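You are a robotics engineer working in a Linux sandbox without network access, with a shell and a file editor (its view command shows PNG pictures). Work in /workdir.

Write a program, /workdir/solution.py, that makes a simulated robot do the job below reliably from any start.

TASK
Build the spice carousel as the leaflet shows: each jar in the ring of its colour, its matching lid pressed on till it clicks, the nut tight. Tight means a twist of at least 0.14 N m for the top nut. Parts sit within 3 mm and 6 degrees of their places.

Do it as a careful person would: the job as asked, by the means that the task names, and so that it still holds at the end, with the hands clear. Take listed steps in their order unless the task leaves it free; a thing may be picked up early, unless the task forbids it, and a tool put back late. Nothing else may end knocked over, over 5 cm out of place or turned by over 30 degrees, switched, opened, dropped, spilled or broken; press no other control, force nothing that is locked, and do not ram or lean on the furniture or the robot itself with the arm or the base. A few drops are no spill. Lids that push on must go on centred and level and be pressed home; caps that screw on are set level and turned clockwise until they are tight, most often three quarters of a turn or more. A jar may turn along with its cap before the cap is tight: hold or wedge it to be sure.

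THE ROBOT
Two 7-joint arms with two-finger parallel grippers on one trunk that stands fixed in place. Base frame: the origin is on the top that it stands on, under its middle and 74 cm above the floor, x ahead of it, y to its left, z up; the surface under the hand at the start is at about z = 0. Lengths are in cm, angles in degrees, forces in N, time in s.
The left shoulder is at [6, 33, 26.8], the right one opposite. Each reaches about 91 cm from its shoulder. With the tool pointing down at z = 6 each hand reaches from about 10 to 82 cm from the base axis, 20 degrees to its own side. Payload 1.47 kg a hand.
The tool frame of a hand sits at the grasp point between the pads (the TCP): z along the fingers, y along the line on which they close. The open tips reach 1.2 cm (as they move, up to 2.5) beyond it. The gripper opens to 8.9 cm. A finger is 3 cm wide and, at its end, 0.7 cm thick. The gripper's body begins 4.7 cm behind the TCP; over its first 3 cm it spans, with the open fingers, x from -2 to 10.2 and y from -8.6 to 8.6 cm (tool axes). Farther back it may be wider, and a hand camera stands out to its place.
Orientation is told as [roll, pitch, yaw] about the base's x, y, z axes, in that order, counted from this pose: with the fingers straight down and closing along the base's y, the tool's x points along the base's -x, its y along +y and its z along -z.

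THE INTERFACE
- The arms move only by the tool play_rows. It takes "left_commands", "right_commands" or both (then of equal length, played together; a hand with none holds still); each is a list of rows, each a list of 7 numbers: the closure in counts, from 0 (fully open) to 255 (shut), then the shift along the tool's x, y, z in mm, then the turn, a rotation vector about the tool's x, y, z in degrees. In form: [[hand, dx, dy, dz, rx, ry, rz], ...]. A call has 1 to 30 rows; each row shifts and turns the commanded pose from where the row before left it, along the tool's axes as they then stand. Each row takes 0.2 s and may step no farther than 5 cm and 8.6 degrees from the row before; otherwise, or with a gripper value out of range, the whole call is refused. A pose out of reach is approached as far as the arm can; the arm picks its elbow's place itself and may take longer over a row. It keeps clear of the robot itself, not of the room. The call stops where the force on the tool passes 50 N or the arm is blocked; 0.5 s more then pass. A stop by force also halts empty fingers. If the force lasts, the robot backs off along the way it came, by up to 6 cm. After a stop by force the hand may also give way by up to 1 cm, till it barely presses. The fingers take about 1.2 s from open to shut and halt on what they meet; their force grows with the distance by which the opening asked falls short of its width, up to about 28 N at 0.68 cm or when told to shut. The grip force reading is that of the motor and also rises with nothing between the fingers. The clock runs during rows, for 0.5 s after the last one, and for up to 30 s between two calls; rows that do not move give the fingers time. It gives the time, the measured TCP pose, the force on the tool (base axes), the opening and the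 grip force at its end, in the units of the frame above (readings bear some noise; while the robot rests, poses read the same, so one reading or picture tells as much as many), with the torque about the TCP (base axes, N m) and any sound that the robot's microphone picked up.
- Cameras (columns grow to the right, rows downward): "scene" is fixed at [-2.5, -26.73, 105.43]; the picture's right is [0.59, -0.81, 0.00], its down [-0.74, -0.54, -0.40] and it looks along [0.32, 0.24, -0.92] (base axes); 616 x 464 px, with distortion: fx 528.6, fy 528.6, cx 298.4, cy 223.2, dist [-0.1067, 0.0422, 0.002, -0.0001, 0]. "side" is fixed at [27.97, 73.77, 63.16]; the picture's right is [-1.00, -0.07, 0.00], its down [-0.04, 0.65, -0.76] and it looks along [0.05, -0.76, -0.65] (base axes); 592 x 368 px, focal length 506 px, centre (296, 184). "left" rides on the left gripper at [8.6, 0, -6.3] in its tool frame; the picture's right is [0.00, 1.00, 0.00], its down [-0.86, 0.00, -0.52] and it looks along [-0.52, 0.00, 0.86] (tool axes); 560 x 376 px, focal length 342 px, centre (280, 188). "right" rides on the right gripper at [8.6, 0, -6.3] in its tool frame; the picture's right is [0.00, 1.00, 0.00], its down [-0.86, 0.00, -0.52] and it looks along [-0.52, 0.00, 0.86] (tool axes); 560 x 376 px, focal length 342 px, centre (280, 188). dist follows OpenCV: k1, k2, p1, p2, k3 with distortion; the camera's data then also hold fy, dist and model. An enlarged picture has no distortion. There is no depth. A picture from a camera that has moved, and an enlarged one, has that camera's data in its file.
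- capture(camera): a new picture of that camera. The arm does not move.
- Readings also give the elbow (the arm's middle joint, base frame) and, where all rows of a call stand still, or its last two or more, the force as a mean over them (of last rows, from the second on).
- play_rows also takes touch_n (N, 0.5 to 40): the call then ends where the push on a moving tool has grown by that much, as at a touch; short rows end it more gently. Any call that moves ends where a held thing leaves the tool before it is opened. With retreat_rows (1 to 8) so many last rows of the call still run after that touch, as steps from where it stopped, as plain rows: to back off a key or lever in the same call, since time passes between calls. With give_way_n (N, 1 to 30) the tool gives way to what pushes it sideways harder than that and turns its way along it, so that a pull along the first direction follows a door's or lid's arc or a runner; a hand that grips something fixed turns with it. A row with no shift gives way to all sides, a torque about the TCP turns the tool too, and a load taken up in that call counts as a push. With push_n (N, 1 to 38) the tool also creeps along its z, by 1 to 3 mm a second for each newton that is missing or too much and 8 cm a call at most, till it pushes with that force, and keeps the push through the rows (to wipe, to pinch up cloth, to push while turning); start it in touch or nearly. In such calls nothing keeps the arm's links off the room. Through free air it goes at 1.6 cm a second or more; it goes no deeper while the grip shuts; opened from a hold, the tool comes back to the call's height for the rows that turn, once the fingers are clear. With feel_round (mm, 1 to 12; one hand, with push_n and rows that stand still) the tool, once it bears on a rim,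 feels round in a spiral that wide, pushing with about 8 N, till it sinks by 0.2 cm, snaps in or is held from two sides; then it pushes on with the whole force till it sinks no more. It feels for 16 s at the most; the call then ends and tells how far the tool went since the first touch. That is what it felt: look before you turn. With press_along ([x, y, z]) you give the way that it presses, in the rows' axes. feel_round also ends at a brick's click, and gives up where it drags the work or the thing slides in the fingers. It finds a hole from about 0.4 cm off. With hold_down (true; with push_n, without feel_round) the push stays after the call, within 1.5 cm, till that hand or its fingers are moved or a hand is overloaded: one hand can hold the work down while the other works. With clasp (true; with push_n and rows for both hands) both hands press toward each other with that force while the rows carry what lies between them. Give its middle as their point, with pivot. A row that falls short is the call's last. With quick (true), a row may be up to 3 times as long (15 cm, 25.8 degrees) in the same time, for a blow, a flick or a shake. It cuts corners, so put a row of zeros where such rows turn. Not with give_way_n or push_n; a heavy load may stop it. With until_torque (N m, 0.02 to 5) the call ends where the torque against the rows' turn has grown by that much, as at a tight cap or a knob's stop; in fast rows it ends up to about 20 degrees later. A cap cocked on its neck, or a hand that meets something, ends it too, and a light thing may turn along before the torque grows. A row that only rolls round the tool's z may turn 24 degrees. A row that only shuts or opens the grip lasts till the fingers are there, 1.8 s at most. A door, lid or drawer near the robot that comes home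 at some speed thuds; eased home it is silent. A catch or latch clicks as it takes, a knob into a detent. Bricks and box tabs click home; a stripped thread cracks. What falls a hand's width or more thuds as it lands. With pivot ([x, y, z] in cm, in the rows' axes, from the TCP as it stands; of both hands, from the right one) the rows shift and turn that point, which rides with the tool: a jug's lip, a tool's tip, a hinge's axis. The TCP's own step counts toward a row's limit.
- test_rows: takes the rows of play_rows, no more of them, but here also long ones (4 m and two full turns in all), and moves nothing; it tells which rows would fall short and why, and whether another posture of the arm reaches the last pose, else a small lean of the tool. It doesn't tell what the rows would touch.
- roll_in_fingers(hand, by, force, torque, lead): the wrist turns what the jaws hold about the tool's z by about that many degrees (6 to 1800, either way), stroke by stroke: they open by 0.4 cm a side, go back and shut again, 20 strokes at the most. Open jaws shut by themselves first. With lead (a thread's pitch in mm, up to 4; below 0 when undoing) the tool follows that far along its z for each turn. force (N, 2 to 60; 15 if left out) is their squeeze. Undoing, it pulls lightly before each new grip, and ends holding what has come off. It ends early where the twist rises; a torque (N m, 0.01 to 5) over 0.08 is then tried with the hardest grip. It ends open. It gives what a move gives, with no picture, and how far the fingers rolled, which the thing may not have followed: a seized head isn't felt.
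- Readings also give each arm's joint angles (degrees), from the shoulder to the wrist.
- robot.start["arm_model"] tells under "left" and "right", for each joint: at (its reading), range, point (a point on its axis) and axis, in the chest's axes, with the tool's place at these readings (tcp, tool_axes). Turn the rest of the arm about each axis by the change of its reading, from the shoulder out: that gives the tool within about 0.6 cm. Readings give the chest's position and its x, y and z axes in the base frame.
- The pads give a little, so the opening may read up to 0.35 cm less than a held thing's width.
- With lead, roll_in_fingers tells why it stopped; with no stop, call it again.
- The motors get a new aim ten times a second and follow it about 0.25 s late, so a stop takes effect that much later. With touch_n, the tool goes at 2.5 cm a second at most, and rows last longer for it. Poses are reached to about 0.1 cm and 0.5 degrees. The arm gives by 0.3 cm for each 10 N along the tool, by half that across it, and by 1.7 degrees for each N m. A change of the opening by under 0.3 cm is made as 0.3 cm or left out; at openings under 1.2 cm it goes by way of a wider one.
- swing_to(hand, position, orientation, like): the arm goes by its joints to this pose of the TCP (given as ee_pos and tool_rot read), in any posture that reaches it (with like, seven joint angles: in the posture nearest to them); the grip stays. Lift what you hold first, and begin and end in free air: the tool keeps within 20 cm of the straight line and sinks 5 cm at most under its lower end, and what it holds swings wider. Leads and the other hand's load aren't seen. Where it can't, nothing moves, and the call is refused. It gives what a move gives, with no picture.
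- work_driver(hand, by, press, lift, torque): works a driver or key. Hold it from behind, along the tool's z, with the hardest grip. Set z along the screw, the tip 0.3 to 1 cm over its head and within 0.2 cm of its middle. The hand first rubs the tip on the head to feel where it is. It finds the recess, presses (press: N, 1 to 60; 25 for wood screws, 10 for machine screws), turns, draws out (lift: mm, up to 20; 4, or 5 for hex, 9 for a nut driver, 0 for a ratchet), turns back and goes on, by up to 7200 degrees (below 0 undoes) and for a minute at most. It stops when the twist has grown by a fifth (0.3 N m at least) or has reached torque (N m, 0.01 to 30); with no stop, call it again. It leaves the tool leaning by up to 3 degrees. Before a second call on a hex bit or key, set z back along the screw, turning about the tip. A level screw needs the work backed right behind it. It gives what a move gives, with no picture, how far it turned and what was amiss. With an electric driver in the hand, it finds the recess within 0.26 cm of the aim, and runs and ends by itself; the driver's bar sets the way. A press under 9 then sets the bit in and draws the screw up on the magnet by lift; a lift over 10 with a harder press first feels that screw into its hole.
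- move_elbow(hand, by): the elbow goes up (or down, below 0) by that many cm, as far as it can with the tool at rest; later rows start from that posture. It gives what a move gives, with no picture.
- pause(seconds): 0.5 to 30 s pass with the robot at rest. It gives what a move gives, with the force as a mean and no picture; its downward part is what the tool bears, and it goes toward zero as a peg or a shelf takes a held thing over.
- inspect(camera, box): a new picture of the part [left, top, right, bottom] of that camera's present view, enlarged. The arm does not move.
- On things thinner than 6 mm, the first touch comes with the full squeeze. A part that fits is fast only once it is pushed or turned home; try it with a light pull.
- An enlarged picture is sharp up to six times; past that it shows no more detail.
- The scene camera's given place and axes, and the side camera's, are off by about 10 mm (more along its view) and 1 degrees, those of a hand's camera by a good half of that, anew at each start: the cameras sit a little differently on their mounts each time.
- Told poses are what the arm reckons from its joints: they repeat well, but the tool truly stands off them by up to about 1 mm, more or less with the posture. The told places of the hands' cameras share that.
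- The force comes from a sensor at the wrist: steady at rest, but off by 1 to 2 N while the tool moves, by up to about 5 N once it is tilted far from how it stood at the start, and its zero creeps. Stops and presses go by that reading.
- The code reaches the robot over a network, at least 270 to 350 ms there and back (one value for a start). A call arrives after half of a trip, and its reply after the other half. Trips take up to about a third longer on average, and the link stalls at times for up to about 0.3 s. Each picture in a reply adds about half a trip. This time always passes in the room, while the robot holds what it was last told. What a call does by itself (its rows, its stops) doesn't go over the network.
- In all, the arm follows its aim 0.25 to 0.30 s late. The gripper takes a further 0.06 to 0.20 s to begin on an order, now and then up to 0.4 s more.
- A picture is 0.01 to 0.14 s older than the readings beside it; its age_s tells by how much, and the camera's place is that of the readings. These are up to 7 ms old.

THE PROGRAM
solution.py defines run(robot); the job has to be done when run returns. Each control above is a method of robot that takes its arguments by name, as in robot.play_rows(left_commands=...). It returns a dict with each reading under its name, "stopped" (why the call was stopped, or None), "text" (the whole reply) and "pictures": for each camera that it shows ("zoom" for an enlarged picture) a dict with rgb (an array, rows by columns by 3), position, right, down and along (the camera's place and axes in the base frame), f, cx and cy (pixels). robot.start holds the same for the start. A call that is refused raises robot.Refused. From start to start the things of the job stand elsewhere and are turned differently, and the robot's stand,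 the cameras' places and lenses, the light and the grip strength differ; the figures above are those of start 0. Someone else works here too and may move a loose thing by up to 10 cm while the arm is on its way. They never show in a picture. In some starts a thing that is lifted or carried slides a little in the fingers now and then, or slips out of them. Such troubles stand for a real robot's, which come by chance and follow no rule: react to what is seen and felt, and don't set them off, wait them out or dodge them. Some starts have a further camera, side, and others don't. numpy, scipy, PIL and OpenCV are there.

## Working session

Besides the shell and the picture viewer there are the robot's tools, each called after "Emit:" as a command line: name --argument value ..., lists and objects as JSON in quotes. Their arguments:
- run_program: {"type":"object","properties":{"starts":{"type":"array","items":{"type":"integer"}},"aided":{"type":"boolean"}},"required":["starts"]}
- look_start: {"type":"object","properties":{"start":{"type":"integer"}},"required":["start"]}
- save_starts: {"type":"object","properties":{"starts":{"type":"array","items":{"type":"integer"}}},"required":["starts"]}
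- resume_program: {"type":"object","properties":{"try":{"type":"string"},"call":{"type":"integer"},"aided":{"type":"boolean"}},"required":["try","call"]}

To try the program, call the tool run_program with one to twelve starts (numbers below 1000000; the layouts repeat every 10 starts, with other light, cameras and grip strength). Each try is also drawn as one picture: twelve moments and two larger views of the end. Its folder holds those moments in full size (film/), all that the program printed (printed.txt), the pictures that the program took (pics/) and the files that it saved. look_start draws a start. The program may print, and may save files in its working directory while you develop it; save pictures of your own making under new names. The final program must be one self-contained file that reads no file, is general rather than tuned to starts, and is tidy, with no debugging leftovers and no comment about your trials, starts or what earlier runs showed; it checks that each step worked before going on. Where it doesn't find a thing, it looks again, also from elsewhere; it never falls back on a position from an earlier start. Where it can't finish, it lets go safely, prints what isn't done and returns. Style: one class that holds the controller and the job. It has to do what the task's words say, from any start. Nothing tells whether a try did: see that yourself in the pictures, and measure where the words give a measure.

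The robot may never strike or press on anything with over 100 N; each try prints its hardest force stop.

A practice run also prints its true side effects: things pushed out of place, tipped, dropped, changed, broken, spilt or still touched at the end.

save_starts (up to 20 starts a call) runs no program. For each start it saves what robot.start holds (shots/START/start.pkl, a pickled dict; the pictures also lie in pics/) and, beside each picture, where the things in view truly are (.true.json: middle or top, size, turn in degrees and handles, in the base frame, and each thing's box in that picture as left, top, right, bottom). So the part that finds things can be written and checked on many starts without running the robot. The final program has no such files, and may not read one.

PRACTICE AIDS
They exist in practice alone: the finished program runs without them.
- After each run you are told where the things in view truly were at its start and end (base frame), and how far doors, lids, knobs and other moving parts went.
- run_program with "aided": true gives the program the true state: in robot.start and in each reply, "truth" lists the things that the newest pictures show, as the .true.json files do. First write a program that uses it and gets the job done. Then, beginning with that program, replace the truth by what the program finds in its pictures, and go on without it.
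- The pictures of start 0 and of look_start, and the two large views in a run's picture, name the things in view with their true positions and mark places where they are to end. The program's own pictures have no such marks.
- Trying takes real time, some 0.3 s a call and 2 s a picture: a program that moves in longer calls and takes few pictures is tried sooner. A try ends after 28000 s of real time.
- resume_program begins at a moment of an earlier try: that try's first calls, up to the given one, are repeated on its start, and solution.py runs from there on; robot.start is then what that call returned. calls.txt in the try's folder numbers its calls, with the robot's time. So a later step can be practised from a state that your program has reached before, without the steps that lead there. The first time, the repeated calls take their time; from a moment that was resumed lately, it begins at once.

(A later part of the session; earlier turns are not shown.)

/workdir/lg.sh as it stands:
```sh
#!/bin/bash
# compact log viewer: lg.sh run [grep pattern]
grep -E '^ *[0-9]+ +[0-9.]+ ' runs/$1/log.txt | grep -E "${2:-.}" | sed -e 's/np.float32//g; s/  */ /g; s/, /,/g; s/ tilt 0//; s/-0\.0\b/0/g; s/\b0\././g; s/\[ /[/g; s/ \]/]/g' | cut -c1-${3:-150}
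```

Emit:
run_program --starts '[20,21,22,23,24,25,26,27,28,29]' --aided true

```text
start 20: the program ran to its end; ended at 1081 s after 470 calls; force stops 0; side effects: none; picture: runs/017_start20/film.png
truly, at the start (base frame, cm): carousel foot middle [39.8, -11.8, 8.4], turned -7.0 degrees; thrust washer middle [24.7, -33.3, 0.9], turned 152.0 degrees; spice turntable middle [41.4, -38.0, 2.4], turned -90.0 degrees; bamboo sleeve middle [16.8, -37.0, 4.2], turned 164.0 degrees; cayenne jar middle [42.0, 15.4, 4.4], turned 90.0 degrees; mace jar middle [33.8, 14.7, 4.4], turned -90.0 degrees; turmeric jar middle [49.5, 5.5, 4.4], turned -97.0 degrees; thyme jar middle [9.4, 23.6, 4.0], turned -93.0 degrees; poppy jar middle [34.8, 7.9, 4.4], turned 1.0 degrees; sumac jar middle [49.9, 11.7, 4.4], turned 83.0 degrees; nigella jar middle [13.3, 4.9, 4.0], turned -7.0 degrees; sesame jar middle [33.8, 0.4, 4.0], turned 113.0 degrees; top nut middle [25.4, -45.5, 2.2], turned -90.0 degrees; red jar lid middle [33.8, 22.3, 1.2], turned -90.0 degrees; orange jar lid middle [49.0, 29.9, 1.2], turned -90.0 degrees; yellow jar lid middle [41.4, 22.3, 1.2], turned -90.0 degrees
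truly, at the end (base frame, cm): carousel foot middle [39.5, -11.9, 8.4], turned -8.0 degrees; thrust washer middle [39.6, -12.0, 2.3], turned 147.0 degrees; spice turntable middle [39.6, -12.0, 4.8], turned -92.0 degrees; bamboo sleeve middle [39.6, -12.0, 11.0], turned 162.0 degrees; cayenne jar middle [31.3, -11.7, 7.6], turned 98.0 degrees; mace jar middle [33.5, -17.7, 7.6], turned -62.0 degrees; turmeric jar middle [39.3, -20.4, 7.6], turned -55.0 degrees; thyme jar middle [45.3, -18.1, 7.6], turned -30.0 degrees; poppy jar middle [48.0, -12.3, 7.6], turned 35.0 degrees; sumac jar middle [45.7, -6.3, 7.6], turned -44.0 degrees; nigella jar middle [39.8, -3.8, 7.6], turned 40.0 degrees; sesame jar middle [33.9, -6.0, 7.6], turned 175.0 degrees; top nut middle [39.5, -11.9, 17.1], turned -83.0 degrees; red jar lid middle [31.3, -11.7, 11.4], turned -169.0 degrees; orange jar lid middle [33.5, -17.7, 11.4], turned -35.0 degrees; yellow jar lid middle [39.3, -20.4, 11.4], turned -46.0 degrees

start 21: the program ran to its end; ended at 52 s after 30 calls; force stops 0; side effects: none; picture: runs/017_start21/film.png
truly, at the start (base frame, cm): carousel foot middle [34.9, -15.1, 8.4], turned 111.0 degrees; thrust washer middle [7.6, -44.8, 0.5], turned -179.0 degrees; spice turntable middle [36.4, -43.0, 2.4], turned -90.0 degrees; bamboo sleeve middle [19.2, -41.7, 4.6], turned -106.0 degrees; cayenne jar middle [36.4, 2.1, 4.4], turned -90.0 degrees; mace jar middle [28.8, 9.7, 4.4], turned -90.0 degrees; turmeric jar middle [44.0, 2.1, 4.4], turned -90.0 degrees; thyme jar middle [20.7, 12.7, 4.4], turned 156.0 degrees; poppy jar middle [28.8, 2.1, 4.4], turned -90.0 degrees; sumac jar middle [44.0, 9.7, 4.4], turned -90.0 degrees; nigella jar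 middle [9.9, 11.2, 4.0], turned 5.0 degrees; sesame jar middle [36.4, 9.7, 4.4], turned -90.0 degrees; top nut middle [20.4, -50.5, 2.2], turned -90.0 degrees; red jar lid middle [28.8, 17.3, 1.2], turned -90.0 degrees; orange jar lid middle [44.0, 24.9, 1.2], turned -90.0 degrees; yellow jar lid middle [36.4, 17.3, 1.2], turned -90.0 degrees
truly, at the end (base frame, cm): carousel foot middle [34.9, -15.1, 8.4], turned 111.0 degrees; thrust washer middle [7.6, -44.8, 0.5], turned -179.0 degrees; spice turntable middle [36.4, -43.0, 2.4], turned -90.0 degrees; bamboo sleeve middle [19.2, -41.7, 4.6], turned -106.0 degrees; cayenne jar middle [36.4, 2.1, 4.4], turned -90.0 degrees; mace jar middle [28.8, 9.7, 4.4], turned -90.0 degrees; turmeric jar middle [44.0, 2.1, 4.4], turned -90.0 degrees; thyme jar middle [20.7, 12.7, 4.4], turned 156.0 degrees; poppy jar middle [28.8, 2.1, 4.4], turned -90.0 degrees; sumac jar middle [44.0, 9.7, 4.4], turned -90.0 degrees; nigella jar middle [9.9, 11.2, 4.0], turned 5.0 degrees; sesame jar middle [36.4, 9.7, 4.4], turned -90.0 degrees; top nut middle [20.4, -50.5, 2.2], turned -90.0 degrees; red jar lid middle [28.8, 17.3, 1.2], turned -90.0 degrees; orange jar lid middle [44.0, 24.9, 1.2], turned -90.0 degrees; yellow jar lid middle [36.4, 17.3, 1.2], turned -90.0 degrees
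Trying again, as there is no room or reach for the washer.
Trying again, as there is no room or reach for the washer.
Trying again, as there is no room or reach for the washer.
Trying again, as there is no room or reach for the washer.
Trying again, as there is no room or reach for the washer.
Trying again, as there is no room or reach for the washer.
Trying again, as there is no room or reach for the washer.
Giving up, as the washer could not be fitted. Not done: washer, turntable, sleeve, nut, red jar, orange jar, yellow jar, green jar, blue jar, purple jar, black jar, white jar, red lid, orange lid, yellow lid, green lid, blue lid, purple lid, black lid, white lid.

start 22: the program ran to its end; ended at 1855 s after 804 calls; force stops 0; side effects: sc sesame lid is still touched; picture: runs/017_start22/film.png
truly, at the start (base frame, cm): carousel foot middle [36.2, -11.8, 8.4], turned 98.0 degrees; thrust washer middle [18.3, -32.5, 0.9], turned -96.0 degrees; spice turntable middle [32.9, -42.3, 2.4], turned -96.0 degrees; bamboo sleeve middle [17.0, -40.6, 4.6], turned -96.0 degrees; cayenne jar middle [36.4, 7.1, 4.4], turned -90.0 degrees; mace jar middle [28.8, 14.7, 4.4], turned -90.0 degrees; turmeric jar middle [42.8, 0.3, 4.0], turned 64.0 degrees; thyme jar middle [12.8, 9.2, 4.0], turned 36.0 degrees; poppy jar middle [28.8, 7.1, 4.4], turned -90.0 degrees; sumac jar middle [44.0, 14.7, 4.4], turned -90.0 degrees; nigella jar middle [21.4, 10.6, 4.4], turned -19.0 degrees; sesame jar middle [37.1, 13.6, 4.4], turned 125.0 degrees; top nut middle [16.2, -48.0, 2.2], turned -96.0 degrees; red jar lid middle [28.8, 22.3, 1.2], turned -90.0 degrees; orange jar lid middle [44.0, 29.9, 1.2], turned -90.0 degrees; yellow jar lid middle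 [35.3, 22.9, 1.2], turned -157.0 degrees
truly, at the end (base frame, cm): carousel foot middle [36.1, -11.8, 8.4], turned 94.0 degrees; thrust washer middle [36.2, -11.8, 2.3], turned -86.0 degrees; spice turntable middle [36.2, -11.9, 4.8], turned -91.0 degrees; bamboo sleeve middle [36.1, -11.9, 11.0], turned -74.0 degrees; cayenne jar middle [27.9, -11.7, 7.6], turned -121.0 degrees; mace jar middle [30.1, -17.7, 7.6], turned -121.0 degrees; turmeric jar middle [36.0, -20.3, 7.6], turned 97.0 degrees; thyme jar middle [42.0, -17.9, 7.6], turned 96.0 degrees; poppy jar middle [44.5, -12.0, 7.6], turned -32.0 degrees; sumac jar middle [42.1, -6.1, 7.6], turned 140.0 degrees; nigella jar middle [36.2, -3.6, 7.6], turned -3.0 degrees; sesame jar middle [35.5, 11.2, 4.6], turned 89.0 degrees; top nut middle [36.1, -11.8, 17.1], turned 157.0 degrees; red jar lid middle [27.9, -11.7, 11.4], turned -77.0 degrees; orange jar lid middle [30.1, -17.7, 11.4], turned -15.0 degrees; yellow jar lid middle [36.0, -20.3, 11.4], turned -110.0 degrees
Trying again, as the red jar is not where it was.
Trying again, as the green jar would not go into its place.
Trying again, as the green jar would not go into its place.
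Trying again, as the blue jar would not go into its place.
Trying again, as the blue jar would not go into its place.
Trying again, as the purple jar would not go into its place.
Trying again, as the black jar would not go into its place.
Trying again, as the blue lid would not go into its place.
Trying again, as the white lid would not go into its place.
Trying again, as the white lid would not go into its place.
Trying again, as the white lid would not go into its place.
Trying again, as the white lid would not go into its place.
Not clear yet, as the white lid met something on its way down.
Not clear yet, as the white lid met something on its way down.
Not clear yet, as the white lid met something on its way down.
Giving up, as the hand could not get clear. Not done: white lid.

start 23: the program ran to its end; ended at 1147 s after 512 calls; force stops 0; side effects: none; picture: runs/017_start23/film.png
truly, at the start (base frame, cm): carousel foot middle [39.1, -1.8, 8.4], turned -59.0 degrees; thrust washer middle [23.4, -30.8, 0.9], turned -164.0 degrees; spice turntable middle [40.0, -32.8, 2.4], turned -92.0 degrees; bamboo sleeve middle [13.8, -21.0, 4.2], turned -137.0 degrees; cayenne jar middle [41.4, 17.1, 4.4], turned -90.0 degrees; mace jar middle [33.8, 24.7, 4.4], turned -90.0 degrees; turmeric jar middle [50.1, 17.8, 4.4], turned 171.0 degrees; thyme jar middle [25.9, 19.6, 4.4], turned 120.0 degrees; poppy jar middle [33.8, 17.1, 4.4], turned -90.0 degrees; sumac jar middle [49.0, 24.7, 4.4], turned -90.0 degrees; nigella jar middle [16.0, 17.9, 4.0], turned 111.0 degrees; sesame jar middle [42.8, 25.2, 4.4], turned -75.0 degrees; top nut middle [23.7, -39.6, 2.2], turned -92.0 degrees; red jar lid middle [33.8, 32.3, 1.2], turned -90.0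 degrees; orange jar lid middle [49.0, 39.9, 1.2], turned -90.0 degrees; yellow jar lid middle [41.4, 32.3, 1.2], turned -90.0 degrees
truly, at the end (base frame, cm): carousel foot middle [38.4, -1.6, 8.4], turned -58.0 degrees; spice turntable middle [38.4, -1.6, 4.8], turned -98.0 degrees; bamboo sleeve middle [38.4, -1.6, 11.0], turned -138.0 degrees; cayenne jar middle [30.2, -0.6, 7.6], turned -83.0 degrees; mace jar middle [31.8, -6.6, 7.6], turned -61.0 degrees; turmeric jar middle [37.3, -10.0, 7.6], turned -137.0 degrees; thyme jar middle [43.5, -8.3, 7.6], turned 167.0 degrees; poppy jar middle [46.7, -2.7, 7.6], turned -46.0 degrees; sumac jar middle [45.1, 3.4, 7.6], turned 151.0 degrees; nigella jar middle [39.5, 6.5, 7.6], turned 140.0 degrees; sesame jar middle [33.4, 4.9, 7.6], turned -95.0 degrees; top nut middle [38.4, -1.6, 17.1], turned -88.0 degrees; red jar lid middle [30.2, -0.6, 11.4], turned -173.0 degrees; orange jar lid middle [31.8, -6.6, 11.4], turned -38.0 degrees; yellow jar lid middle [37.3, -10.0, 11.4], turned -58.0 degrees; green jar lid middle [43.5, -8.3, 11.4], turned -71.0 degrees
Trying again, as the white jar is not where it was.

start 24: the program ran to its end; ended at 1122 s after 480 calls; force stops 1, the hardest at 50 N; side effects: none; picture: runs/017_start24/film.png
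truly, at the start (base frame, cm): carousel foot middle [41.4, -14.3, 8.4], turned 84.0 degrees; thrust washer middle [23.2, -33.9, 0.9], turned -67.0 degrees; spice turntable middle [40.0, -37.5, 2.4], turned -88.0 degrees; cayenne jar middle [41.4, 7.1, 4.4], turned -90.0 degrees; mace jar middle [31.7, 0.6, 4.0], turned 3.0 degrees; turmeric jar middle [49.0, 7.1, 4.4], turned -90.0 degrees; thyme jar middle [10.8, 4.8, 4.0], turned 125.0 degrees; poppy jar middle [35.4, 11.0, 4.4], turned -173.0 degrees; sumac jar middle [49.0, 14.7, 4.4], turned -90.0 degrees; nigella jar middle [11.0, 12.6, 4.0], turned 39.0 degrees; sesame jar middle [41.4, 14.7, 4.4], turned -90.0 degrees; top nut middle [24.2, -45.5, 2.2], turned -88.0 degrees; red jar lid middle [33.8, 22.3, 1.2], turned -90.0 degrees; orange jar lid middle [49.0, 29.9, 1.2], turned -90.0 degrees; yellow jar lid middle [41.4, 22.3, 1.2], turned -90.0 degrees; green jar lid middle [26.2, 29.9, 1.2], turned -90.0 degrees
truly, at the end (base frame, cm): carousel foot middle [41.3, -14.5, 8.4], turned 83.0 degrees; thrust washer middle [41.3, -14.5, 2.3], turned -66.0 degrees; spice turntable middle [41.4, -14.5, 4.8], turned -90.0 degrees; bamboo sleeve middle [41.4, -14.5, 11.0], turned 133.0 degrees; cayenne jar middle [33.2, -14.6, 7.6], turned -98.0 degrees; mace jar middle [35.6, -20.4, 7.6], turned 107.0 degrees; turmeric jar middle [41.5, -22.9, 7.6], turned 9.0 degrees; thyme jar middle [47.3, -20.4, 7.6], turned 119.0 degrees; poppy jar middle [49.7, -14.5, 7.6], turned -157.0 degrees; sumac jar middle [47.3, -8.6, 7.6], turned 148.0 degrees; nigella jar middle [41.3, -6.3, 7.6], turned 69.0 degrees; sesame jar middle [35.4, -8.7, 7.6], turned -143.0 degrees; top nut middle [41.3, -14.5, 17.1], turned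 -59.0 degrees; red jar lid middle [33.2, -14.6, 11.4], turned -107.0 degrees; orange jar lid middle [35.6, -20.4, 11.4], turned -14.0 degrees; yellow jar lid middle [41.5, -22.9, 11.4], turned -54.0 degrees
Trying again, as the fingers missed the nut.
Trying again, as the nut is not where it was.

start 25: the program ran to its end; ended at 1084 s after 472 calls; force stops 1, the hardest at 50 N; side effects: none; picture: runs/017_start25/film.png
truly, at the start (base frame, cm): carousel foot middle [37.8, -8.6, 8.4], turned 170.0 degrees; thrust washer middle [22.5, -32.9, 0.9], turned -92.0 degrees; spice turntable middle [37.8, -41.8, 2.4], turned -92.0 degrees; bamboo sleeve middle [21.7, -39.6, 4.6], turned -81.0 degrees; cayenne jar middle [41.4, 7.1, 4.4], turned -90.0 degrees; mace jar middle [33.0, 15.8, 4.4], turned -155.0 degrees; turmeric jar middle [49.1, 5.5, 4.4], turned -87.0 degrees; thyme jar middle [25.9, 6.4, 4.4], turned 1.0 degrees; poppy jar middle [32.2, 7.6, 4.4], turned 178.0 degrees; sumac jar middle [48.8, 12.0, 4.4], turned -26.0 degrees; nigella jar middle [17.7, 17.7, 4.0], turned -95.0 degrees; sesame jar middle [41.4, 14.7, 4.4], turned -90.0 degrees; top nut middle [21.5, -48.6, 2.2], turned -92.0 degrees; red jar lid middle [33.8, 22.3, 1.2], turned -90.0 degrees; orange jar lid middle [49.0, 29.9, 1.2], turned -90.0 degrees; yellow jar lid middle [42.4, 22.2, 1.2], turned 125.0 degrees
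truly, at the end (base frame, cm): carousel foot middle [37.4, -8.7, 8.4], turned 168.0 degrees; thrust washer middle [37.4, -8.7, 2.3], turned -92.0 degrees; spice turntable middle [37.4, -8.7, 4.8], turned -96.0 degrees; bamboo sleeve middle [37.4, -8.7, 11.0], turned -86.0 degrees; cayenne jar middle [29.2, -7.9, 7.6], turned -75.0 degrees; mace jar middle [31.0, -14.1, 7.6], turned -128.0 degrees; turmeric jar middle [36.6, -17.1, 7.6], turned -28.0 degrees; thyme jar middle [42.7, -15.2, 7.6], turned 10.0 degrees; poppy jar middle [45.8, -9.6, 7.6], turned -139.0 degrees; sumac jar middle [44.0, -3.5, 7.6], turned -154.0 degrees; nigella jar middle [38.3, -0.6, 7.6], turned -70.0 degrees; sesame jar middle [32.3, -2.4, 7.6], turned -139.0 degrees; top nut middle [37.4, -8.7, 17.1], turned -89.0 degrees; red jar lid middle [29.2, -7.9, 11.4], turned -109.0 degrees; orange jar lid middle [31.0, -14.1, 11.4], turned -25.0 degrees; yellow jar lid middle [36.6, -17.1, 11.4], turned 132.0 degrees
Trying again, as the green jar is not where it was.

start 26: the program ran to its end; ended at 1279 s after 568 calls; force stops 0; side effects: none; picture: runs/017_start26/film.png
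truly, at the start (base frame, cm): carousel foot middle [41.8, -14.2, 8.4], turned -176.0 degrees; thrust washer middle [16.2, -26.6, 0.5], turned -52.0 degrees; spice turntable middle [41.4, -38.0, 2.4], turned -90.0 degrees; bamboo sleeve middle [15.1, -40.3, 4.2], turned -13.0 degrees; cayenne jar middle [43.0, 0.5, 4.0], turned 72.0 degrees; mace jar middle [28.3, 0.5, 4.0], turned 49.0 degrees; turmeric jar middle [49.0, 7.1, 4.4], turned -90.0 degrees; thyme jar middle [30.0, 21.4, 4.4], turned 83.0 degrees; poppy jar middle [32.8, 14.5, 4.4], turned 51.0 degrees; sumac jar middle [49.0, 14.7, 4.4], turned -90.0 degrees; nigella jar middle [15.7, 8.1, 4.0], turned -29.0 degrees; sesame jar middle [40.0, 9.1, 4.4], turned 101.0 degrees; top nut middle [25.4, -45.5, 2.2], turned -90.0 degrees; red jar lid middle [37.0, 23.1, 1.2], turned 1.0 degrees; orange jar lid middle [49.0, 29.9, 1.2], turned -90.0 degrees; yellow jar lid middle [42.2, 15.7, 1.2], turned -86.0 degrees
truly, at the end (base frame, cm): carousel foot middle [41.7, -14.2, 8.4], turned 180.0 degrees; thrust washer middle [41.7, -14.2, 2.3], turned -31.0 degrees; spice turntable middle [41.8, -14.2, 4.8], turned -76.0 degrees; bamboo sleeve middle [41.8, -14.2, 11.0], turned -1.0 degrees; cayenne jar middle [33.6, -16.2, 7.6], turned 121.0 degrees; mace jar middle [37.5, -21.3, 7.6], turned 108.0 degrees; turmeric jar middle [43.7, -22.4, 7.6], turned 10.0 degrees; thyme jar middle [48.9, -18.6, 7.6], turned 159.0 degrees; poppy jar middle [49.9, -12.2, 7.6], turned 96.0 degrees; sumac jar middle [46.1, -7.2, 7.6], turned 173.0 degrees; nigella jar middle [39.9, -6.2, 7.6], turned -1.0 degrees; sesame jar middle [34.7, -9.9, 7.6], turned 123.0 degrees; top nut middle [41.7, -14.2, 17.1], turned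 108.0 degrees; red jar lid middle [33.6, -16.2, 11.4], turned -49.0 degrees; orange jar lid middle [37.5, -21.3, 11.4], turned -23.0 degrees; yellow jar lid middle [43.7, -22.4, 11.4], turned -35.0 degrees
Trying again, as the washer slipped out of the fingers.
Trying again, as the blue jar would not go into its place.
Not clear yet, as the blue jar met something on its way down.
Trying again, as the blue jar would not go into its place.
Trying again, as the white jar is not where it was.

start 27: the program ran to its end; ended at 1080 s after 487 calls; force stops 0; side effects: none; picture: runs/017_start27/film.png
truly, at the start (base frame, cm): carousel foot middle [32.2, -10.3, 8.4], turned 124.0 degrees; thrust washer middle [25.2, -33.5, 0.9], turned 77.0 degrees; spice turntable middle [41.4, -38.0, 2.4], turned -90.0 degrees; bamboo sleeve middle [14.7, -28.1, 4.2], turned 140.0 degrees; cayenne jar middle [41.4, 7.1, 4.4], turned -90.0 degrees; mace jar middle [33.8, 14.7, 4.4], turned -90.0 degrees; turmeric jar middle [49.0, 7.1, 4.4], turned -90.0 degrees; thyme jar middle [25.9, 22.3, 4.4], turned 47.0 degrees; poppy jar middle [34.5, 5.6, 4.4], turned -152.0 degrees; sumac jar middle [49.0, 14.7, 4.4], turned -90.0 degrees; nigella jar middle [12.1, 5.3, 4.0], turned 57.0 degrees; sesame jar middle [41.4, 14.7, 4.4], turned -90.0 degrees; top nut middle [25.4, -45.5, 2.2], turned -90.0 degrees; red jar lid middle [33.8, 22.3, 1.2], turned -90.0 degrees; orange jar lid middle [49.0, 29.9, 1.2], turned -90.0 degrees; yellow jar lid middle [41.4, 22.3, 1.2], turned -90.0 degrees
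truly, at the end (base frame, cm): carousel foot middle [31.5, -10.4, 8.4], turned 123.0 degrees; thrust washer middle [31.5, -10.4, 2.3], turned 82.0 degrees; spice turntable middle [31.5, -10.4, 4.8], turned -95.0 degrees; bamboo sleeve middle [31.5, -10.4, 11.0], turned 138.0 degrees; cayenne jar middle [23.2, -9.7, 7.6], turned -73.0 degrees; mace jar middle [25.2, -15.8, 7.6], turned -41.0 degrees; turmeric jar middle [30.7, -18.8, 7.6], turned -40.0 degrees; thyme jar middle [36.8, -16.9, 7.6], turned 46.0 degrees; poppy jar middle [39.8, -11.3, 7.6], turned -140.0 degrees; sumac jar middle [37.9, -5.2, 7.6], turned 154.0 degrees; nigella jar middle [32.3, -2.3, 7.6], turned 111.0 degrees; sesame jar middle [26.3, -4.1, 7.6], turned -143.0 degrees; top nut middle [31.5, -10.4, 17.1], turned -86.0 degrees; red jar lid middle [23.2, -9.7, 11.4], turned -108.0 degrees; orange jar lid middle [25.2, -15.8, 11.4], turned -39.0 degrees; yellow jar lid middle [30.7, -18.8, 11.4], turned -53.0 degrees
Trying again, as the green jar is not where it was.

start 28: the program ran to its end; ended at 1086 s after 491 calls; force stops 0; side effects: none; picture: runs/017_start28/film.png
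truly, at the start (base frame, cm): carousel foot middle [34.8, -13.8, 8.4], turned 57.0 degrees; thrust washer middle [25.3, -31.4, 0.9], turned -89.0 degrees; spice turntable middle [41.1, -39.3, 2.4], turned -89.0 degrees; bamboo sleeve middle [24.4, -42.6, 4.6], turned 174.0 degrees; cayenne jar middle [41.4, 7.1, 4.4], turned -90.0 degrees; mace jar middle [35.3, 13.5, 4.4], turned 18.0 degrees; turmeric jar middle [38.2, 0.5, 4.0], turned -163.0 degrees; thyme jar middle [28.4, 15.3, 4.4], turned 88.0 degrees; poppy jar middle [33.8, 7.1, 4.4], turned -90.0 degrees; sumac jar middle [49.0, 14.7, 4.4], turned -90.0 degrees; nigella jar middle [15.0, 7.2, 4.0], turned -121.0 degrees; sesame jar middle [41.4, 14.7, 4.4], turned -90.0 degrees; top nut middle [25.2, -47.1, 2.2], turned -89.0 degrees; red jar lid middle [37.9, 23.9, 1.2], turned 91.0 degrees; orange jar lid middle [49.0, 29.9, 1.2], turned -90.0 degrees; yellow jar lid middle [47.1, 21.5, 1.2], turned -124.0 degrees
truly, at the end (base frame, cm): carousel foot middle [34.8, -13.8, 8.4], turned 57.0 degrees; thrust washer middle [34.8, -13.8, 2.3], turned -92.0 degrees; spice turntable middle [34.8, -13.8, 4.8], turned -91.0 degrees; bamboo sleeve middle [34.8, -13.8, 11.0], turned 173.0 degrees; cayenne jar middle [26.4, -13.6, 7.6], turned -76.0 degrees; mace jar middle [28.9, -19.7, 7.6], turned 64.0 degrees; turmeric jar middle [34.7, -22.2, 7.6], turned -120.0 degrees; thyme jar middle [40.6, -19.9, 7.6], turned 135.0 degrees; poppy jar middle [43.2, -14.0, 7.6], turned -59.0 degrees; sumac jar middle [40.8, -8.2, 7.6], turned 155.0 degrees; nigella jar middle [35.0, -5.6, 7.6], turned -94.0 degrees; sesame jar middle [29.1, -7.9, 7.6], turned -13.0 degrees; top nut middle [34.8, -13.8, 17.1],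 turned -47.0 degrees; red jar lid middle [26.4, -13.6, 11.4], turned 17.0 degrees; orange jar lid middle [28.9, -19.7, 11.4], turned -36.0 degrees; yellow jar lid middle [34.7, -22.2, 11.4], turned -80.0 degrees
Trying again, as the fingers missed the nut.
Trying again, as the nut is not where it was.

start 29: the program ran to its end; ended at 194 s after 92 calls; force stops 0; side effects: sc turntable is still touched; picture: runs/017_start29/film.png
truly, at the start (base frame, cm): carousel foot middle [34.5, -13.2, 8.4], turned 85.0 degrees; thrust washer middle [23.8, -35.0, 0.9], turned -121.0 degrees; spice turntable middle [40.8, -42.4, 2.4], turned -88.0 degrees; bamboo sleeve middle [27.1, -45.2, 4.6], turned -85.0 degrees; cayenne jar middle [48.4, -4.4, 4.0], turned 148.0 degrees; mace jar middle [33.8, 9.7, 4.4], turned -90.0 degrees; turmeric jar middle [49.4, 3.2, 4.4], turned -120.0 degrees; thyme jar middle [9.1, 10.6, 4.0], turned -104.0 degrees; poppy jar middle [36.6, 2.5, 4.4], turned -141.0 degrees; sumac jar middle [49.0, 9.7, 4.4], turned -90.0 degrees; nigella jar middle [15.9, 0.8, 4.0], turned 76.0 degrees; sesame jar middle [42.5, 11.7, 4.4], turned -103.0 degrees; top nut middle [25.2, -50.6, 2.2], turned -88.0 degrees; red jar lid middle [33.8, 17.3, 1.2], turned -90.0 degrees; orange jar lid middle [49.0, 24.9, 1.2], turned -90.0 degrees; yellow jar lid middle [41.3, 18.4, 1.2], turned -170.0 degrees
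truly, at the end (base frame, cm): carousel foot middle [30.7, -18.9, 8.4], turned 79.0 degrees; spice turntable middle [34.2, -13.7, 18.5], turned -88.0 degrees; cayenne jar middle [48.4, -4.4, 4.0], turned 148.0 degrees; mace jar middle [33.8, 9.7, 4.4], turned -90.0 degrees; turmeric jar middle [49.4, 3.2, 4.4], turned -120.0 degrees; thyme jar middle [9.1, 10.6, 4.0], turned -104.0 degrees; poppy jar middle [36.6, 2.5, 4.4], turned -141.0 degrees; sumac jar middle [49.0, 9.7, 4.4], turned -90.0 degrees; nigella jar middle [15.9, 0.8, 4.0], turned 76.0 degrees; sesame jar middle [42.5, 11.7, 4.4], turned -103.0 degrees; red jar lid middle [33.8, 17.3, 1.2], turned -90.0 degrees; orange jar lid middle [49.0, 24.9, 1.2], turned -90.0 degrees; yellow jar lid middle [41.3, 18.4, 1.2], turned -170.0 degrees; green jar lid middle [26.2, 24.9, 1.2], turned -90.0 degrees; blue jar lid middle [49.0, 17.3, 1.2], turned -90.0 degrees; purple jar lid middle [27.1, 13.1, 1.2], turned 131.0 degrees
Trying again, as the turntable would not go into its place.
Not clear yet, as there is no room or reach for the turntable.
Not clear yet, as there is no room or reach for the turntable.
Not clear yet, as there is no room or reach for the turntable.
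Giving up, as the hand could not get clear. Not done: turntable, sleeve, nut, red jar, orange jar, yellow jar, green jar, blue jar, purple jar, black jar, white jar, red lid, orange lid, yellow lid, green lid, blue lid, purple lid, black lid, white lid.
```

```bash
cd /workdir; for s in 20 21 22 23 24 25 26 27 28 29; do echo "== $s"; ./lg.sh 017_start$s 'WATCH|TROUBLE|nut [0-9]|END|leant|thud|left the|50 N|found' 170 | grep -v 'no room or reach for the washer'| head -24; done
```

```text
== 20
 109 231.3 BRING nut 0 -188 [39.53 -11.96 16.15]
 119 416.0 nut 2132.0 [39.5 -11.88 19.61 1.2 1.2 -182.4]
 470 1080.6 END real 2890
== 21
 30 51.5 END real 114
== 22
 146 294.9 BRING nut 0 -195 [36.37 -11.62 16.15]
 157 490.8 nut 2260.0 [36.21 -11.74 20.07 .2 2. -244.4]
 167 507.6 WATCH red jar [36.4,7.1,4.4] -> [41.5,6.8,4.4]
 167 507.6 TROUBLE the red jar is not where it was
 175 518.4 found red jar m .00 [41.46 6.61 .7] d lean [.0,.0] yaw -26.1 err [-.04,-.19,.32] 
 253 664.6 TROUBLE the green jar would not go into its place
 278 726.0 TROUBLE the green jar would not go into its place
 323 819.3 TROUBLE the blue jar would not go into its place
 351 882.9 TROUBLE the blue jar would not go into its place
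 396 979.8 TROUBLE the purple jar would not go into its place
 441 1072.0 TROUBLE the black jar would not go into its place
 610 1422.2 TROUBLE the blue lid would not go into its place
 717 1652.1 TROUBLE the white lid would not go into its place
 742 1713.9 TROUBLE the white lid would not go into its place
 767 1774.9 TROUBLE the white lid would not go into its place
 792 1834.0 TROUBLE the white lid would not go into its place
 796 1840.7 TROUBLE2 the white lid met something on its way down
 800 1847.8 TROUBLE2 the white lid met something on its way down
 804 1854.4 TROUBLE2 the white lid met something on its way down
 804 1854.4 END real 5446
== 23
 136 310.9 BRING nut 0 -171 [38.32 -1.45 16.15]
 146 495.9 nut 2115.0 [38.37 -1.53 19.55 1. .5 -165.3]
 296 741.1 WATCH white jar [42.8,25.2,4.4] -> [47.9,20.8,4.4]
 296 741.1 TROUBLE the white jar is not where it was
 304 749.9 found white jar m .00 [48.06 20.8 .48] d lean [0,.0] yaw -14.0 err [.16,0,.11] 
 512 1147.0 END real 3023
== 24
 53 131.0 >> ['the right tool went since the first touch: [-.12,.02,-.13]','stopped in row 3 (right hand): the force on the tool passed its limit at 50 N (the readings ar
 111 247.1 TROUBLE the fingers missed the nut
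 116 252.8 WATCH nut [24.2,-45.5,2.2] -> [29.9,-46.5,2.2]
 116 252.8 TROUBLE the nut is not where it was
 123 262.4 found nut m .00 [29.82 -46.59 .31] d lean [.0,.0] yaw -16.9 err [-.08,-.09,-.14] 
 134 277.6 BRING nut 0 -227 [41.19 -14.37 16.15]
 146 484.9 nut 2120.0 [41.35 -14.4 19.29 2.9 1. -224.1]
 480 1122.0 END real 3001
== 25
 53 129.7 >> ['the right tool went since the first touch: [-.06,.07,-.07]','stopped in row 3 (right hand): the force on the tool passed its limit at 50 N (the readings ar
 115 267.9 BRING nut 0 -177 [37.22 -8.59 16.15]
 125 455.8 nut 2140.0 [37.38 -8.65 19.22 1.1 .7 -168.1]
 195 569.7 WATCH green jar [25.9,6.4,4.4] -> [27.2,13.4,4.4]
 195 569.7 TROUBLE the green jar is not where it was
 203 580.6 found green jar m .00 [27.27 13.31 .44] d lean [0,.0] yaw 6.2 err [.07,-.09,.06] 
 472 1083.7 END real 2876
== 26
 42 86.7 >> ['stopped in row 5 (right hand): the held thing left the tool; the commanded pose is now the measured one']
 42 86.7 TROUBLE the washer slipped out of the fingers
 50 97.1 found washer m .00 [18.56 -24.39 .09] d lean [0,0] yaw 15.2 err [-.04,.11,.09] 
 130 246.9 BRING nut 0 -187 [41.54 -13.92 16.15]
 141 448.3 nut 2323.0 [41.83 -14.07 20. 1.4 1.2 -177.]
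 243 640.6 TROUBLE the blue jar would not go into its place
 247 650.9 TROUBLE2 the blue jar met something on its way down
 274 728.4 TROUBLE the blue jar would not go into its place
 352 869.5 WATCH white jar [40.0,9.1,4.4] -> [32.2,11.3,4.4]
 352 869.5 TROUBLE the white jar is not where it was
 360 879.1 found white jar m .00 [32.29 11.22 .5] d lean [.0,.0] yaw -22.1 err [.09,-.08,.13] 
 568 1278.6 END real 3457
== 27
 111 238.2 BRING nut 0 -174 [31.57 -10.62 16.15]
 121 421.5 nut 2141.0 [31.51 -10.3 19.55 1.8 1.5 -165.]
 191 534.1 WATCH green jar [25.9,22.3,4.4] -> [31.8,16.0,4.4]
 191 534.1 TROUBLE the green jar is not where it was
 199 544.2 found green jar m .00 [31.88 16.11 .31] d lean [.0,0] yaw -10.8 err [.08,.11,-.07] 
 487 1079.4 END real 2833
== 28
 106 215.8 TROUBLE the fingers missed the nut
 111 221.4 WATCH nut [25.2,-47.1,2.2] -> [34.5,-48.4,2.2]
 111 221.4 TROUBLE the nut is not where it was
 118 230.0 found nut m .00 [34.45 -48.33 .27] d lean [.0,.0] yaw 14.4 err [-.05,.07,-.18] 
 129 245.3 BRING nut 0 -221 [34.83 -13.71 16.15]
 139 432.6 nut 2121.0 [34.8 -13.7 19.14 .8 1.1 -214.4]
 491 1085.5 END real 2810
== 29
 31 57.7 WATCH foot [34.5,-13.2,8.4] -> [30.7,-18.9,8.4]
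 92 194.3 TROUBLE the turntable would not go into its place
 92 194.3 TROUBLE2 there is no room or reach for the turntable
 92 194.3 TROUBLE2 there is no room or reach for the turntable
 92 194.3 TROUBLE2 there is no room or reach for the turntable
 92 194.3 END real 414
```

View /workdir/runs/017_start20/film.png

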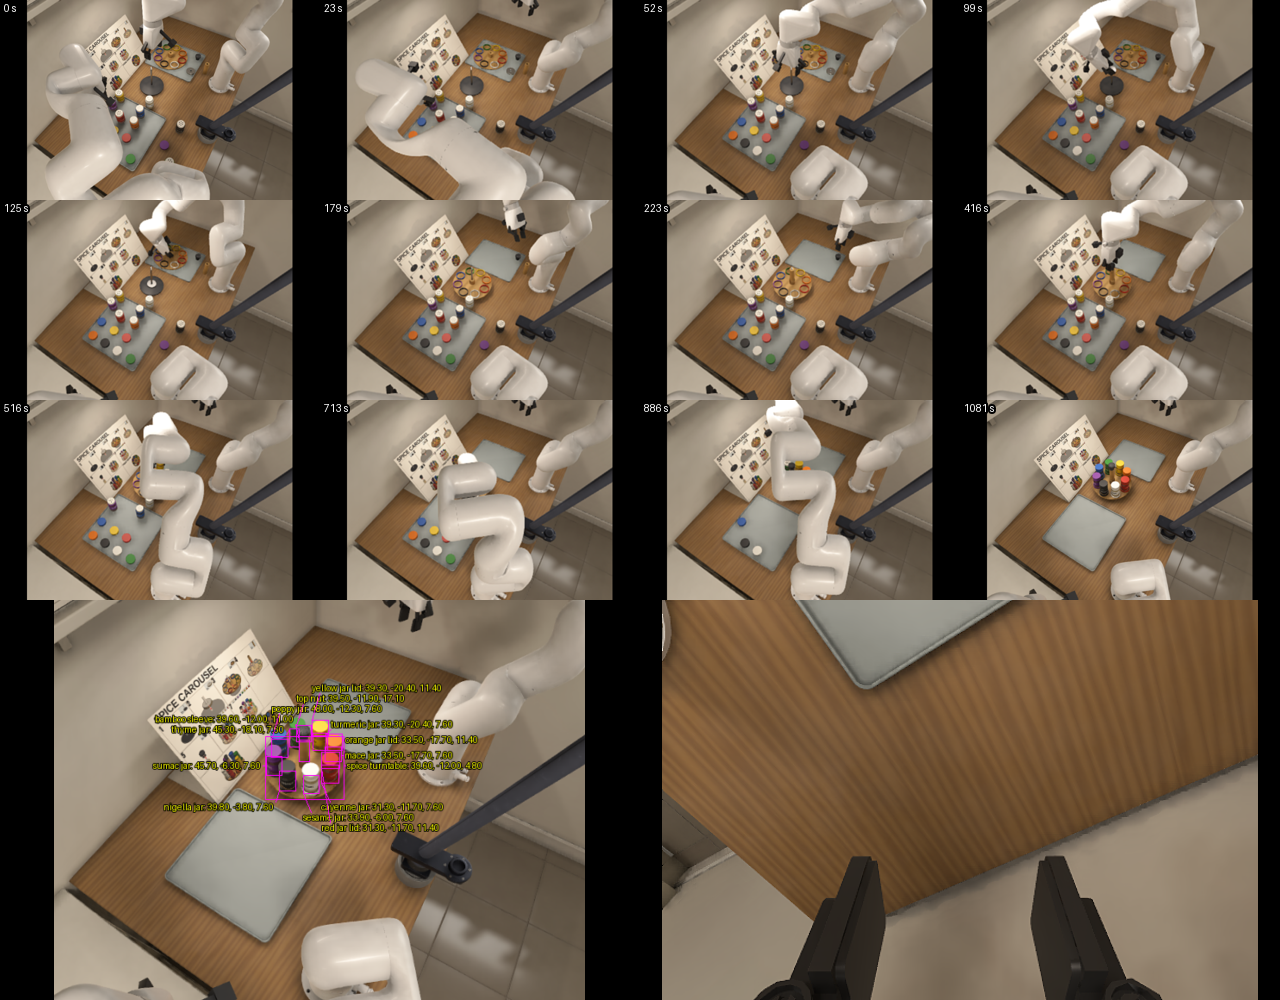

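```bash
cd /workdir; ./lg.sh 017_start22 'survey' | head -2;  ./lg.sh 017_start22 | awk '$1>=184 && $1<=300' | grep -v sight | cut -c1-150 | head -70
```

```text
 30 52.4 survey 21 [.09 .5 1.56 .33 -.17 -.31 -.] [-.04 -.07 .06 -.2 .18 -.03 -.] leaflet 46.8
 185 531.7 BRING red jar 0 132 [28.22 -9.79 3.6]
 187 535.9 held red jar m .97 off [-.01 .12 7.81] d [-.02 .12 -.04] lean [.1,-.3] op 4.28 err [-.06,-.19,.34]
 187 535.9 carousel turntable m .76 [36.12 -11.94 2.96] d [-.19 -.31 .32] lean [0,.0] yaw -13.0 err [-.08,-.14,.16] 
 189 541.0 held red jar m .99 off [-.01 .11 7.82] d [.01 -. .01] lean [.1,.0] op 4.28 err [-.11,-.12,.35]
 189 541.0 carousel turntable m .82 [36.13 -11.95 3.07] d [.01 -.01 .11] lean [-.1,.0] yaw -13.0 err [-.07,-.15,.27] 
 192 547.7 lower True [28.03 -10.1 3.88] [.1 -.5 1.9]
 195 550.7 carousel turntable m .80 [36.13 -11.97 3.01] d [-. -.02 -.07] lean [-.1,.1] yaw -12.9 err [-.08,-.17,.21] 
 196 550.7 PICK orange jar left 0 131 rise .0 cost .0 [28.8 14.48 .66]
 205 564.1 BRING orange jar 0 90 [29.09 -16.38 3.6]
 207 568.7 held orange jar m 1.00 off [-.12 .11 7.92] d [-.1 .11 .15] lean [.1,-.1] op 4.28 err [-.17,-.09,.32]
 207 568.7 carousel turntable m .84 [36.13 -11.96 2.97] d [.01 .01 -.04] lean [-.5,.0] yaw -12.9 err [-.08,-.16,.17] 
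 209 573.6 held orange jar m .99 off [-.15 .1 7.85] d [-.03 -.01 -.07] lean [.3,-.2] op 4.28 err [-.14,-.05,.29]
 209 573.6 carousel turntable m .89 [36.08 -11.96 3.12] d [-.06 -. .15] lean [-.1,.0] yaw -12.8 err [-.13,-.16,.32] 
 212 580.1 lower True [29.04 -16.43 3.89] [.4 -.6 1.8]
 215 583.2 carousel turntable m .79 [36.12 -11.93 3.05] d [.04 .03 -.07] lean [-.4,.1] yaw -12.3 err [-.09,-.13,.25] 
 216 583.2 PICK yellow jar left 0 90 rise .0 cost .3 [16.07 -3.92 .]
 225 596.8 BRING yellow jar 0 118 [34.34 -20.04 3.6]
 227 600.9 held yellow jar m .99 off [-.23 .07 7.86] d [-.19 .07 .08] lean [.0,.0] op 4.28 err [-.07,-.15,.38]
 227 600.9 carousel turntable m .81 [36.15 -11.9 2.94] d [.03 .03 -.12] lean [-.9,-.1] yaw -12.3 err [-.08,-.1,.14] 
 229 605.7 held yellow jar m .94 off [-.17 .1 7.82] d [.05 .03 -.03] lean [.2,-.2] op 4.28 err [-.05,-.11,.29]
 229 605.7 carousel turntable m .92 [36.13 -11.95 3.06] d [-.01 -.05 .12] lean [-.6,.0] yaw -12.2 err [-.09,-.15,.26] 
 232 612.4 lower True [34.46 -20.15 3.89] [.5 -.5 1.6]
 235 615.4 carousel turntable m .75 [36.1 -11.93 3.1] d [-.03 .02 .04] lean [-1.5,-.6] yaw -11.3 err [-.05,-.15,.2] tilt 1 
 236 615.4 PICK green jar left 0 116 rise .0 cost .0 [12.81 8.98 .31]
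 245 629.8 BRING green jar 0 164 [40.67 -18.85 3.6]
 247 635.2 held green jar m .79 off [.02 .12 7.49] d [.13 .12 -.36] lean [.7,-1.0] op 4.21 err [.3,-.32,.71] tilt 1
 247 635.2 carousel turntable m .80 [36.12 -11.87 2.97] d [.02 .06 -.13] lean [-1.5,-1.1] yaw -11.1 err [-.03,-.11,.07] tilt 1 
 249 640.2 held green jar m .95 off [-.31 .11 7.87] d [-.33 -.01 .38] lean [-.3,.2] op 4.21 err [-.1,-.15,.31] tilt 1
 249 640.2 carousel turntable m .89 [36.16 -11.93 3.1] d [.03 -.05 .13] lean [-1.7,-1.0] yaw -11.1 err [0,-.16,.2] tilt 1 
 252 647.0 lower True [40.73 -18.88 3.96] [.4 -.1 2.1]
 253 664.6 >> ['the left tool went since the first touch: [.07,.32,-.04]']
 253 664.6 feel [40.83 -18.66 3.86]
 253 664.6 TROUBLE the green jar would not go into its place
 253 664.6 spot [16. -4. .] 6.5
 256 669.2 held green jar m 1.00 off [-.34 .06 7.92] d [-.04 -.05 .05] lean [.2,-.4] op 4.21 err [-.05,-.14,.36]
 261 679.7 PICK green jar left 0 165 rise .0 cost .3 [16.04 -4.03 .]
 270 691.8 BRING green jar 0 164 [40.73 -18.85 3.6]
 272 696.5 held green jar m .95 off [-.08 .07 7.8] d [-.04 .07 .01] lean [.3,-.3] op 4.21 err [-.01,-.2,.35]
 272 696.5 carousel turntable m .81 [36.12 -11.85 2.95] d [-.04 .07 -.15] lean [-.7,-.9] yaw -9.7 err [-.01,-.08,.15] tilt 1 
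 274 701.4 held green jar m .96 off [-.09 .1 7.73] d [-.01 .02 -.08] lean [-.3,-.1] op 4.21 err [-.09,-.18,.32] tilt 1
 274 701.4 carousel turntable m .87 [36.13 -11.91 3.07] d [.01 -.06 .12] lean [-.9,-.6] yaw -9.6 err [0,-.13,.27] tilt 1 
 277 708.4 lower True [40.86 -18.72 3.95] [.2 . 2.3]
 278 726.0 >> ['the left tool went since the first touch: [.5,.19,-.08]']
 278 726.0 feel [41.41 -18.56 3.8]
 278 726.0 TROUBLE the green jar would not go into its place
 278 726.0 spot [16. -4. .] 6.5
 281 730.7 held green jar m .99 off [-.28 .1 7.75] d [-.19 -. .02] lean [2.0,-.3] op 4.21 err [.01,-.21,.28] tilt 2
 286 741.2 PICK green jar left 0 170 rise .0 cost .3 [16.1 -3.99 .]
 295 753.3 BRING green jar 0 169 [40.91 -18.7 3.6]
 297 757.9 held green jar m .98 off [-.04 .09 7.68] d [-.02 .09 -.06] lean [.2,-.4] op 4.21 err [-.07,-.23,.32]
 297 757.9 carousel turntable m .84 [36.07 -11.88 2.94] d [-.05 .03 -.13] lean [-.5,-.8] yaw -7.1 err [-.04,-.11,.14] 
 299 762.8 held green jar m .97 off [-.05 .14 7.66] d [-. .05 -.02] lean [.1,-.1] op 4.21 err [-.09,-.21,.32]
 299 762.8 carousel turntable m .88 [36.11 -11.94 3.07] d [.04 -.06 .13] lean [-.7,-.5] yaw -7.1 err [-.01,-.15,.27] 
```

```bash
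cd /workdir; ./lg.sh 017_start22 | awk '$1>=440 && $1<=500' | grep -A22 'PICK white jar' | cut -c1-150 | head -30;  ./lg.sh 017_start22 'lower|feel|press' | awk '$1>=300' | cut -c1-70 | paste - - | head -24
```

```text
 469 1116.9 PICK white jar left 0 128 rise .0 cost .0 [37.11 13.38 .7]
 472 1121.7 sight white jar m .93 [37.12 13.34 .85] d [.02 -.04 .16] lean [0,.0] yaw 5.3 err [.02,-.26,.48] [.9]
 474 1124.7 sight white jar m .91 [37.1 13.37 .84] d [-.03 .04 -.02] lean [.0,0] yaw 5.3 err [0,-.23,.46] [.82]
 478 1131.6 BRING white jar 0 81 [29.6 -6.79 3.6]
 480 1135.7 held white jar m .94 off [-.2 .02 7.95] d [-.18 .02 .08] lean [-.6,-.3] op 4.28 err [-.1,-.11,.39]
 480 1135.7 carousel turntable m .68 [36.07 -12. 2.96] d [.06 .06 .01] lean [.1,.2] yaw 5.6 err [-.02,-.09,.16] 
 482 1140.6 held white jar m .96 off [-.14 .04 7.92] d [.05 .02 -.03] lean [-.1,-.2] op 4.28 err [-.05,-.12,.34]
 482 1140.6 carousel turntable m .72 [36.04 -11.99 3.1] d [-.03 .01 .14] lean [0,.1] yaw 5.7 err [-.06,-.09,.3] 
 485 1146.0 lower True [29.68 -6.75 4.74] [.5 -.1 -.1]
 486 1164.0 >> ['the left tool went since the first touch: [.24,.54,-.17]']
 486 1164.0 feel [30.01 -6.29 3.78]
 487 1165.3 lower True [30. -6.32 3.87] [.4 .1 2.8]
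 490 1168.4 carousel turntable m .68 [36.12 -11.98 2.95] d [.08 .01 -.15] lean [.1,.1] yaw 3.2 err [-.08,-.08,.15] 
 491 1168.4 PICK red lid left 0 44 rise .0 cost .1 [28.82 22.07 .63]
 494 1173.3 sight red lid m .92 [28.74 22.11 .64] d [-.08 .04 .01] lean [0,.0] yaw -12.5 err [-.06,-.19,.24] [.99]
 496 1175.6 sight red lid m .98 [28.68 22.09 .9] d [-.06 -.02 .26] lean [.0,.0] yaw -12.2 err [-.12,-.21,.5] [.97]
 500 1184.8 BRING red lid 0 66 [27.85 -12.44 10.8]
 302 769.4 lower True [41.21 -18.54 3.9] [-.2 .3 2.3]	 322 801.7 lower True [44.38 -13.03 3.96] [.5 .2 1.4]
 323 819.3 feel [44.36 -12.41 3.98]	 350 865.3 lower True [44.37 -12.07 4.01] [.4 -.1 1.4]
 351 882.9 feel [44.41 -11.54 3.84]	 375 926.0 lower True [44.46 -11.61 3.89] [.2 -.3 1.8]
 395 962.3 lower True [41.63 -5.87 4.] [.5 .1 1.7]	 396 979.8 feel [41.5 -5.51 3.82]
 420 1022.2 lower True [41.38 -5.62 3.93] [.4 -.4 .9]	 440 1054.5 lower True [35.42 -3.74 3.96] [.3 -.1 2.4]
 441 1072.0 feel [35.39 -3.75 3.91]	 465 1113.8 lower True [35.2 -3.81 3.93] [.7 .1 1.1]
 485 1146.0 lower True [29.68 -6.75 4.74] [.5 -.1 -.1]	 486 1164.0 feel [30.01 -6.29 3.78]
 487 1165.3 lower True [30. -6.32 3.87] [.4 .1 2.8]	 507 1200.7 lower True [27.83 -12.6 11.04] [.1 .3 1.2]
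 508 1203.7 press 28 True [27.78 -13.14 10.59] [-5. 2.1 26.7]	 528 1244.0 lower True [31. -18.77 11.1] [.2 .6 1.6]
 529 1246.9 press 28 True [31.23 -19.27 9.92] [-.4 .3 22.3]	 549 1286.7 lower True [37.54 -20.1 11.05] [.4 .2 1.1]
 550 1289.6 press 28 False [37.82 -20.52 9.7] [.1 2.3 22.]	 551 1292.5 press 38 True [38.09 -20.5 7.51] [.8 6.1 31.3]
 588 1365.0 lower True [42.93 -16.49 11.1] [.4 .4 1.1]	 589 1367.9 press 28 True [43.09 -16.83 9.84] [-1.5 4.1 22.2]
 609 1404.4 lower True [44.27 -10.67 11.18] [-.1 .5 1.4]	 610 1422.2 feel [44.01 -11.01 11.09]
 634 1466.9 lower True [44.17 -10.94 11.16] [-.4 .3 1.6]	 635 1484.5 feel [44.26 -10.44 10.96]
 636 1486.1 lower True [44.22 -10.39 11.04] [-.7 -.7 3.3]	 637 1489.2 press 28 True [44.47 -10.7 10.39] [-1.3 1.6 25.5]
 674 1556.8 lower True [40.83 -5.33 11.1] [-.4 .6 .7]	 675 1559.7 press 28 True [41.35 -5.61 9.9] [.9 3.8 22.1]
 695 1595.3 lower True [35.19 -3.93 11.04] [-.4 .9 .7]	 696 1598.2 press 28 True [35.63 -4.06 10.8] [-2.1 8.5 27.9]
 716 1634.5 lower True [29.7 -6.73 11.18] [. .2 .6]	 717 1652.1 feel [30.21 -6.98 11.13]
 741 1696.4 lower True [29.79 -6.59 11.18] [. . 1.6]	 742 1713.9 feel [30.28 -6.59 11.06]
 766 1757.4 lower True [29.96 -6.6 11.21] [-.3 .3 .8]	 767 1774.9 feel [30.44 -6.36 11.06]
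 791 1817.4 lower True [30.13 -6.35 11.15] [-.3 .6 1.1]	 792 1834.0 feel [30.42 -5.97 11.04]
```

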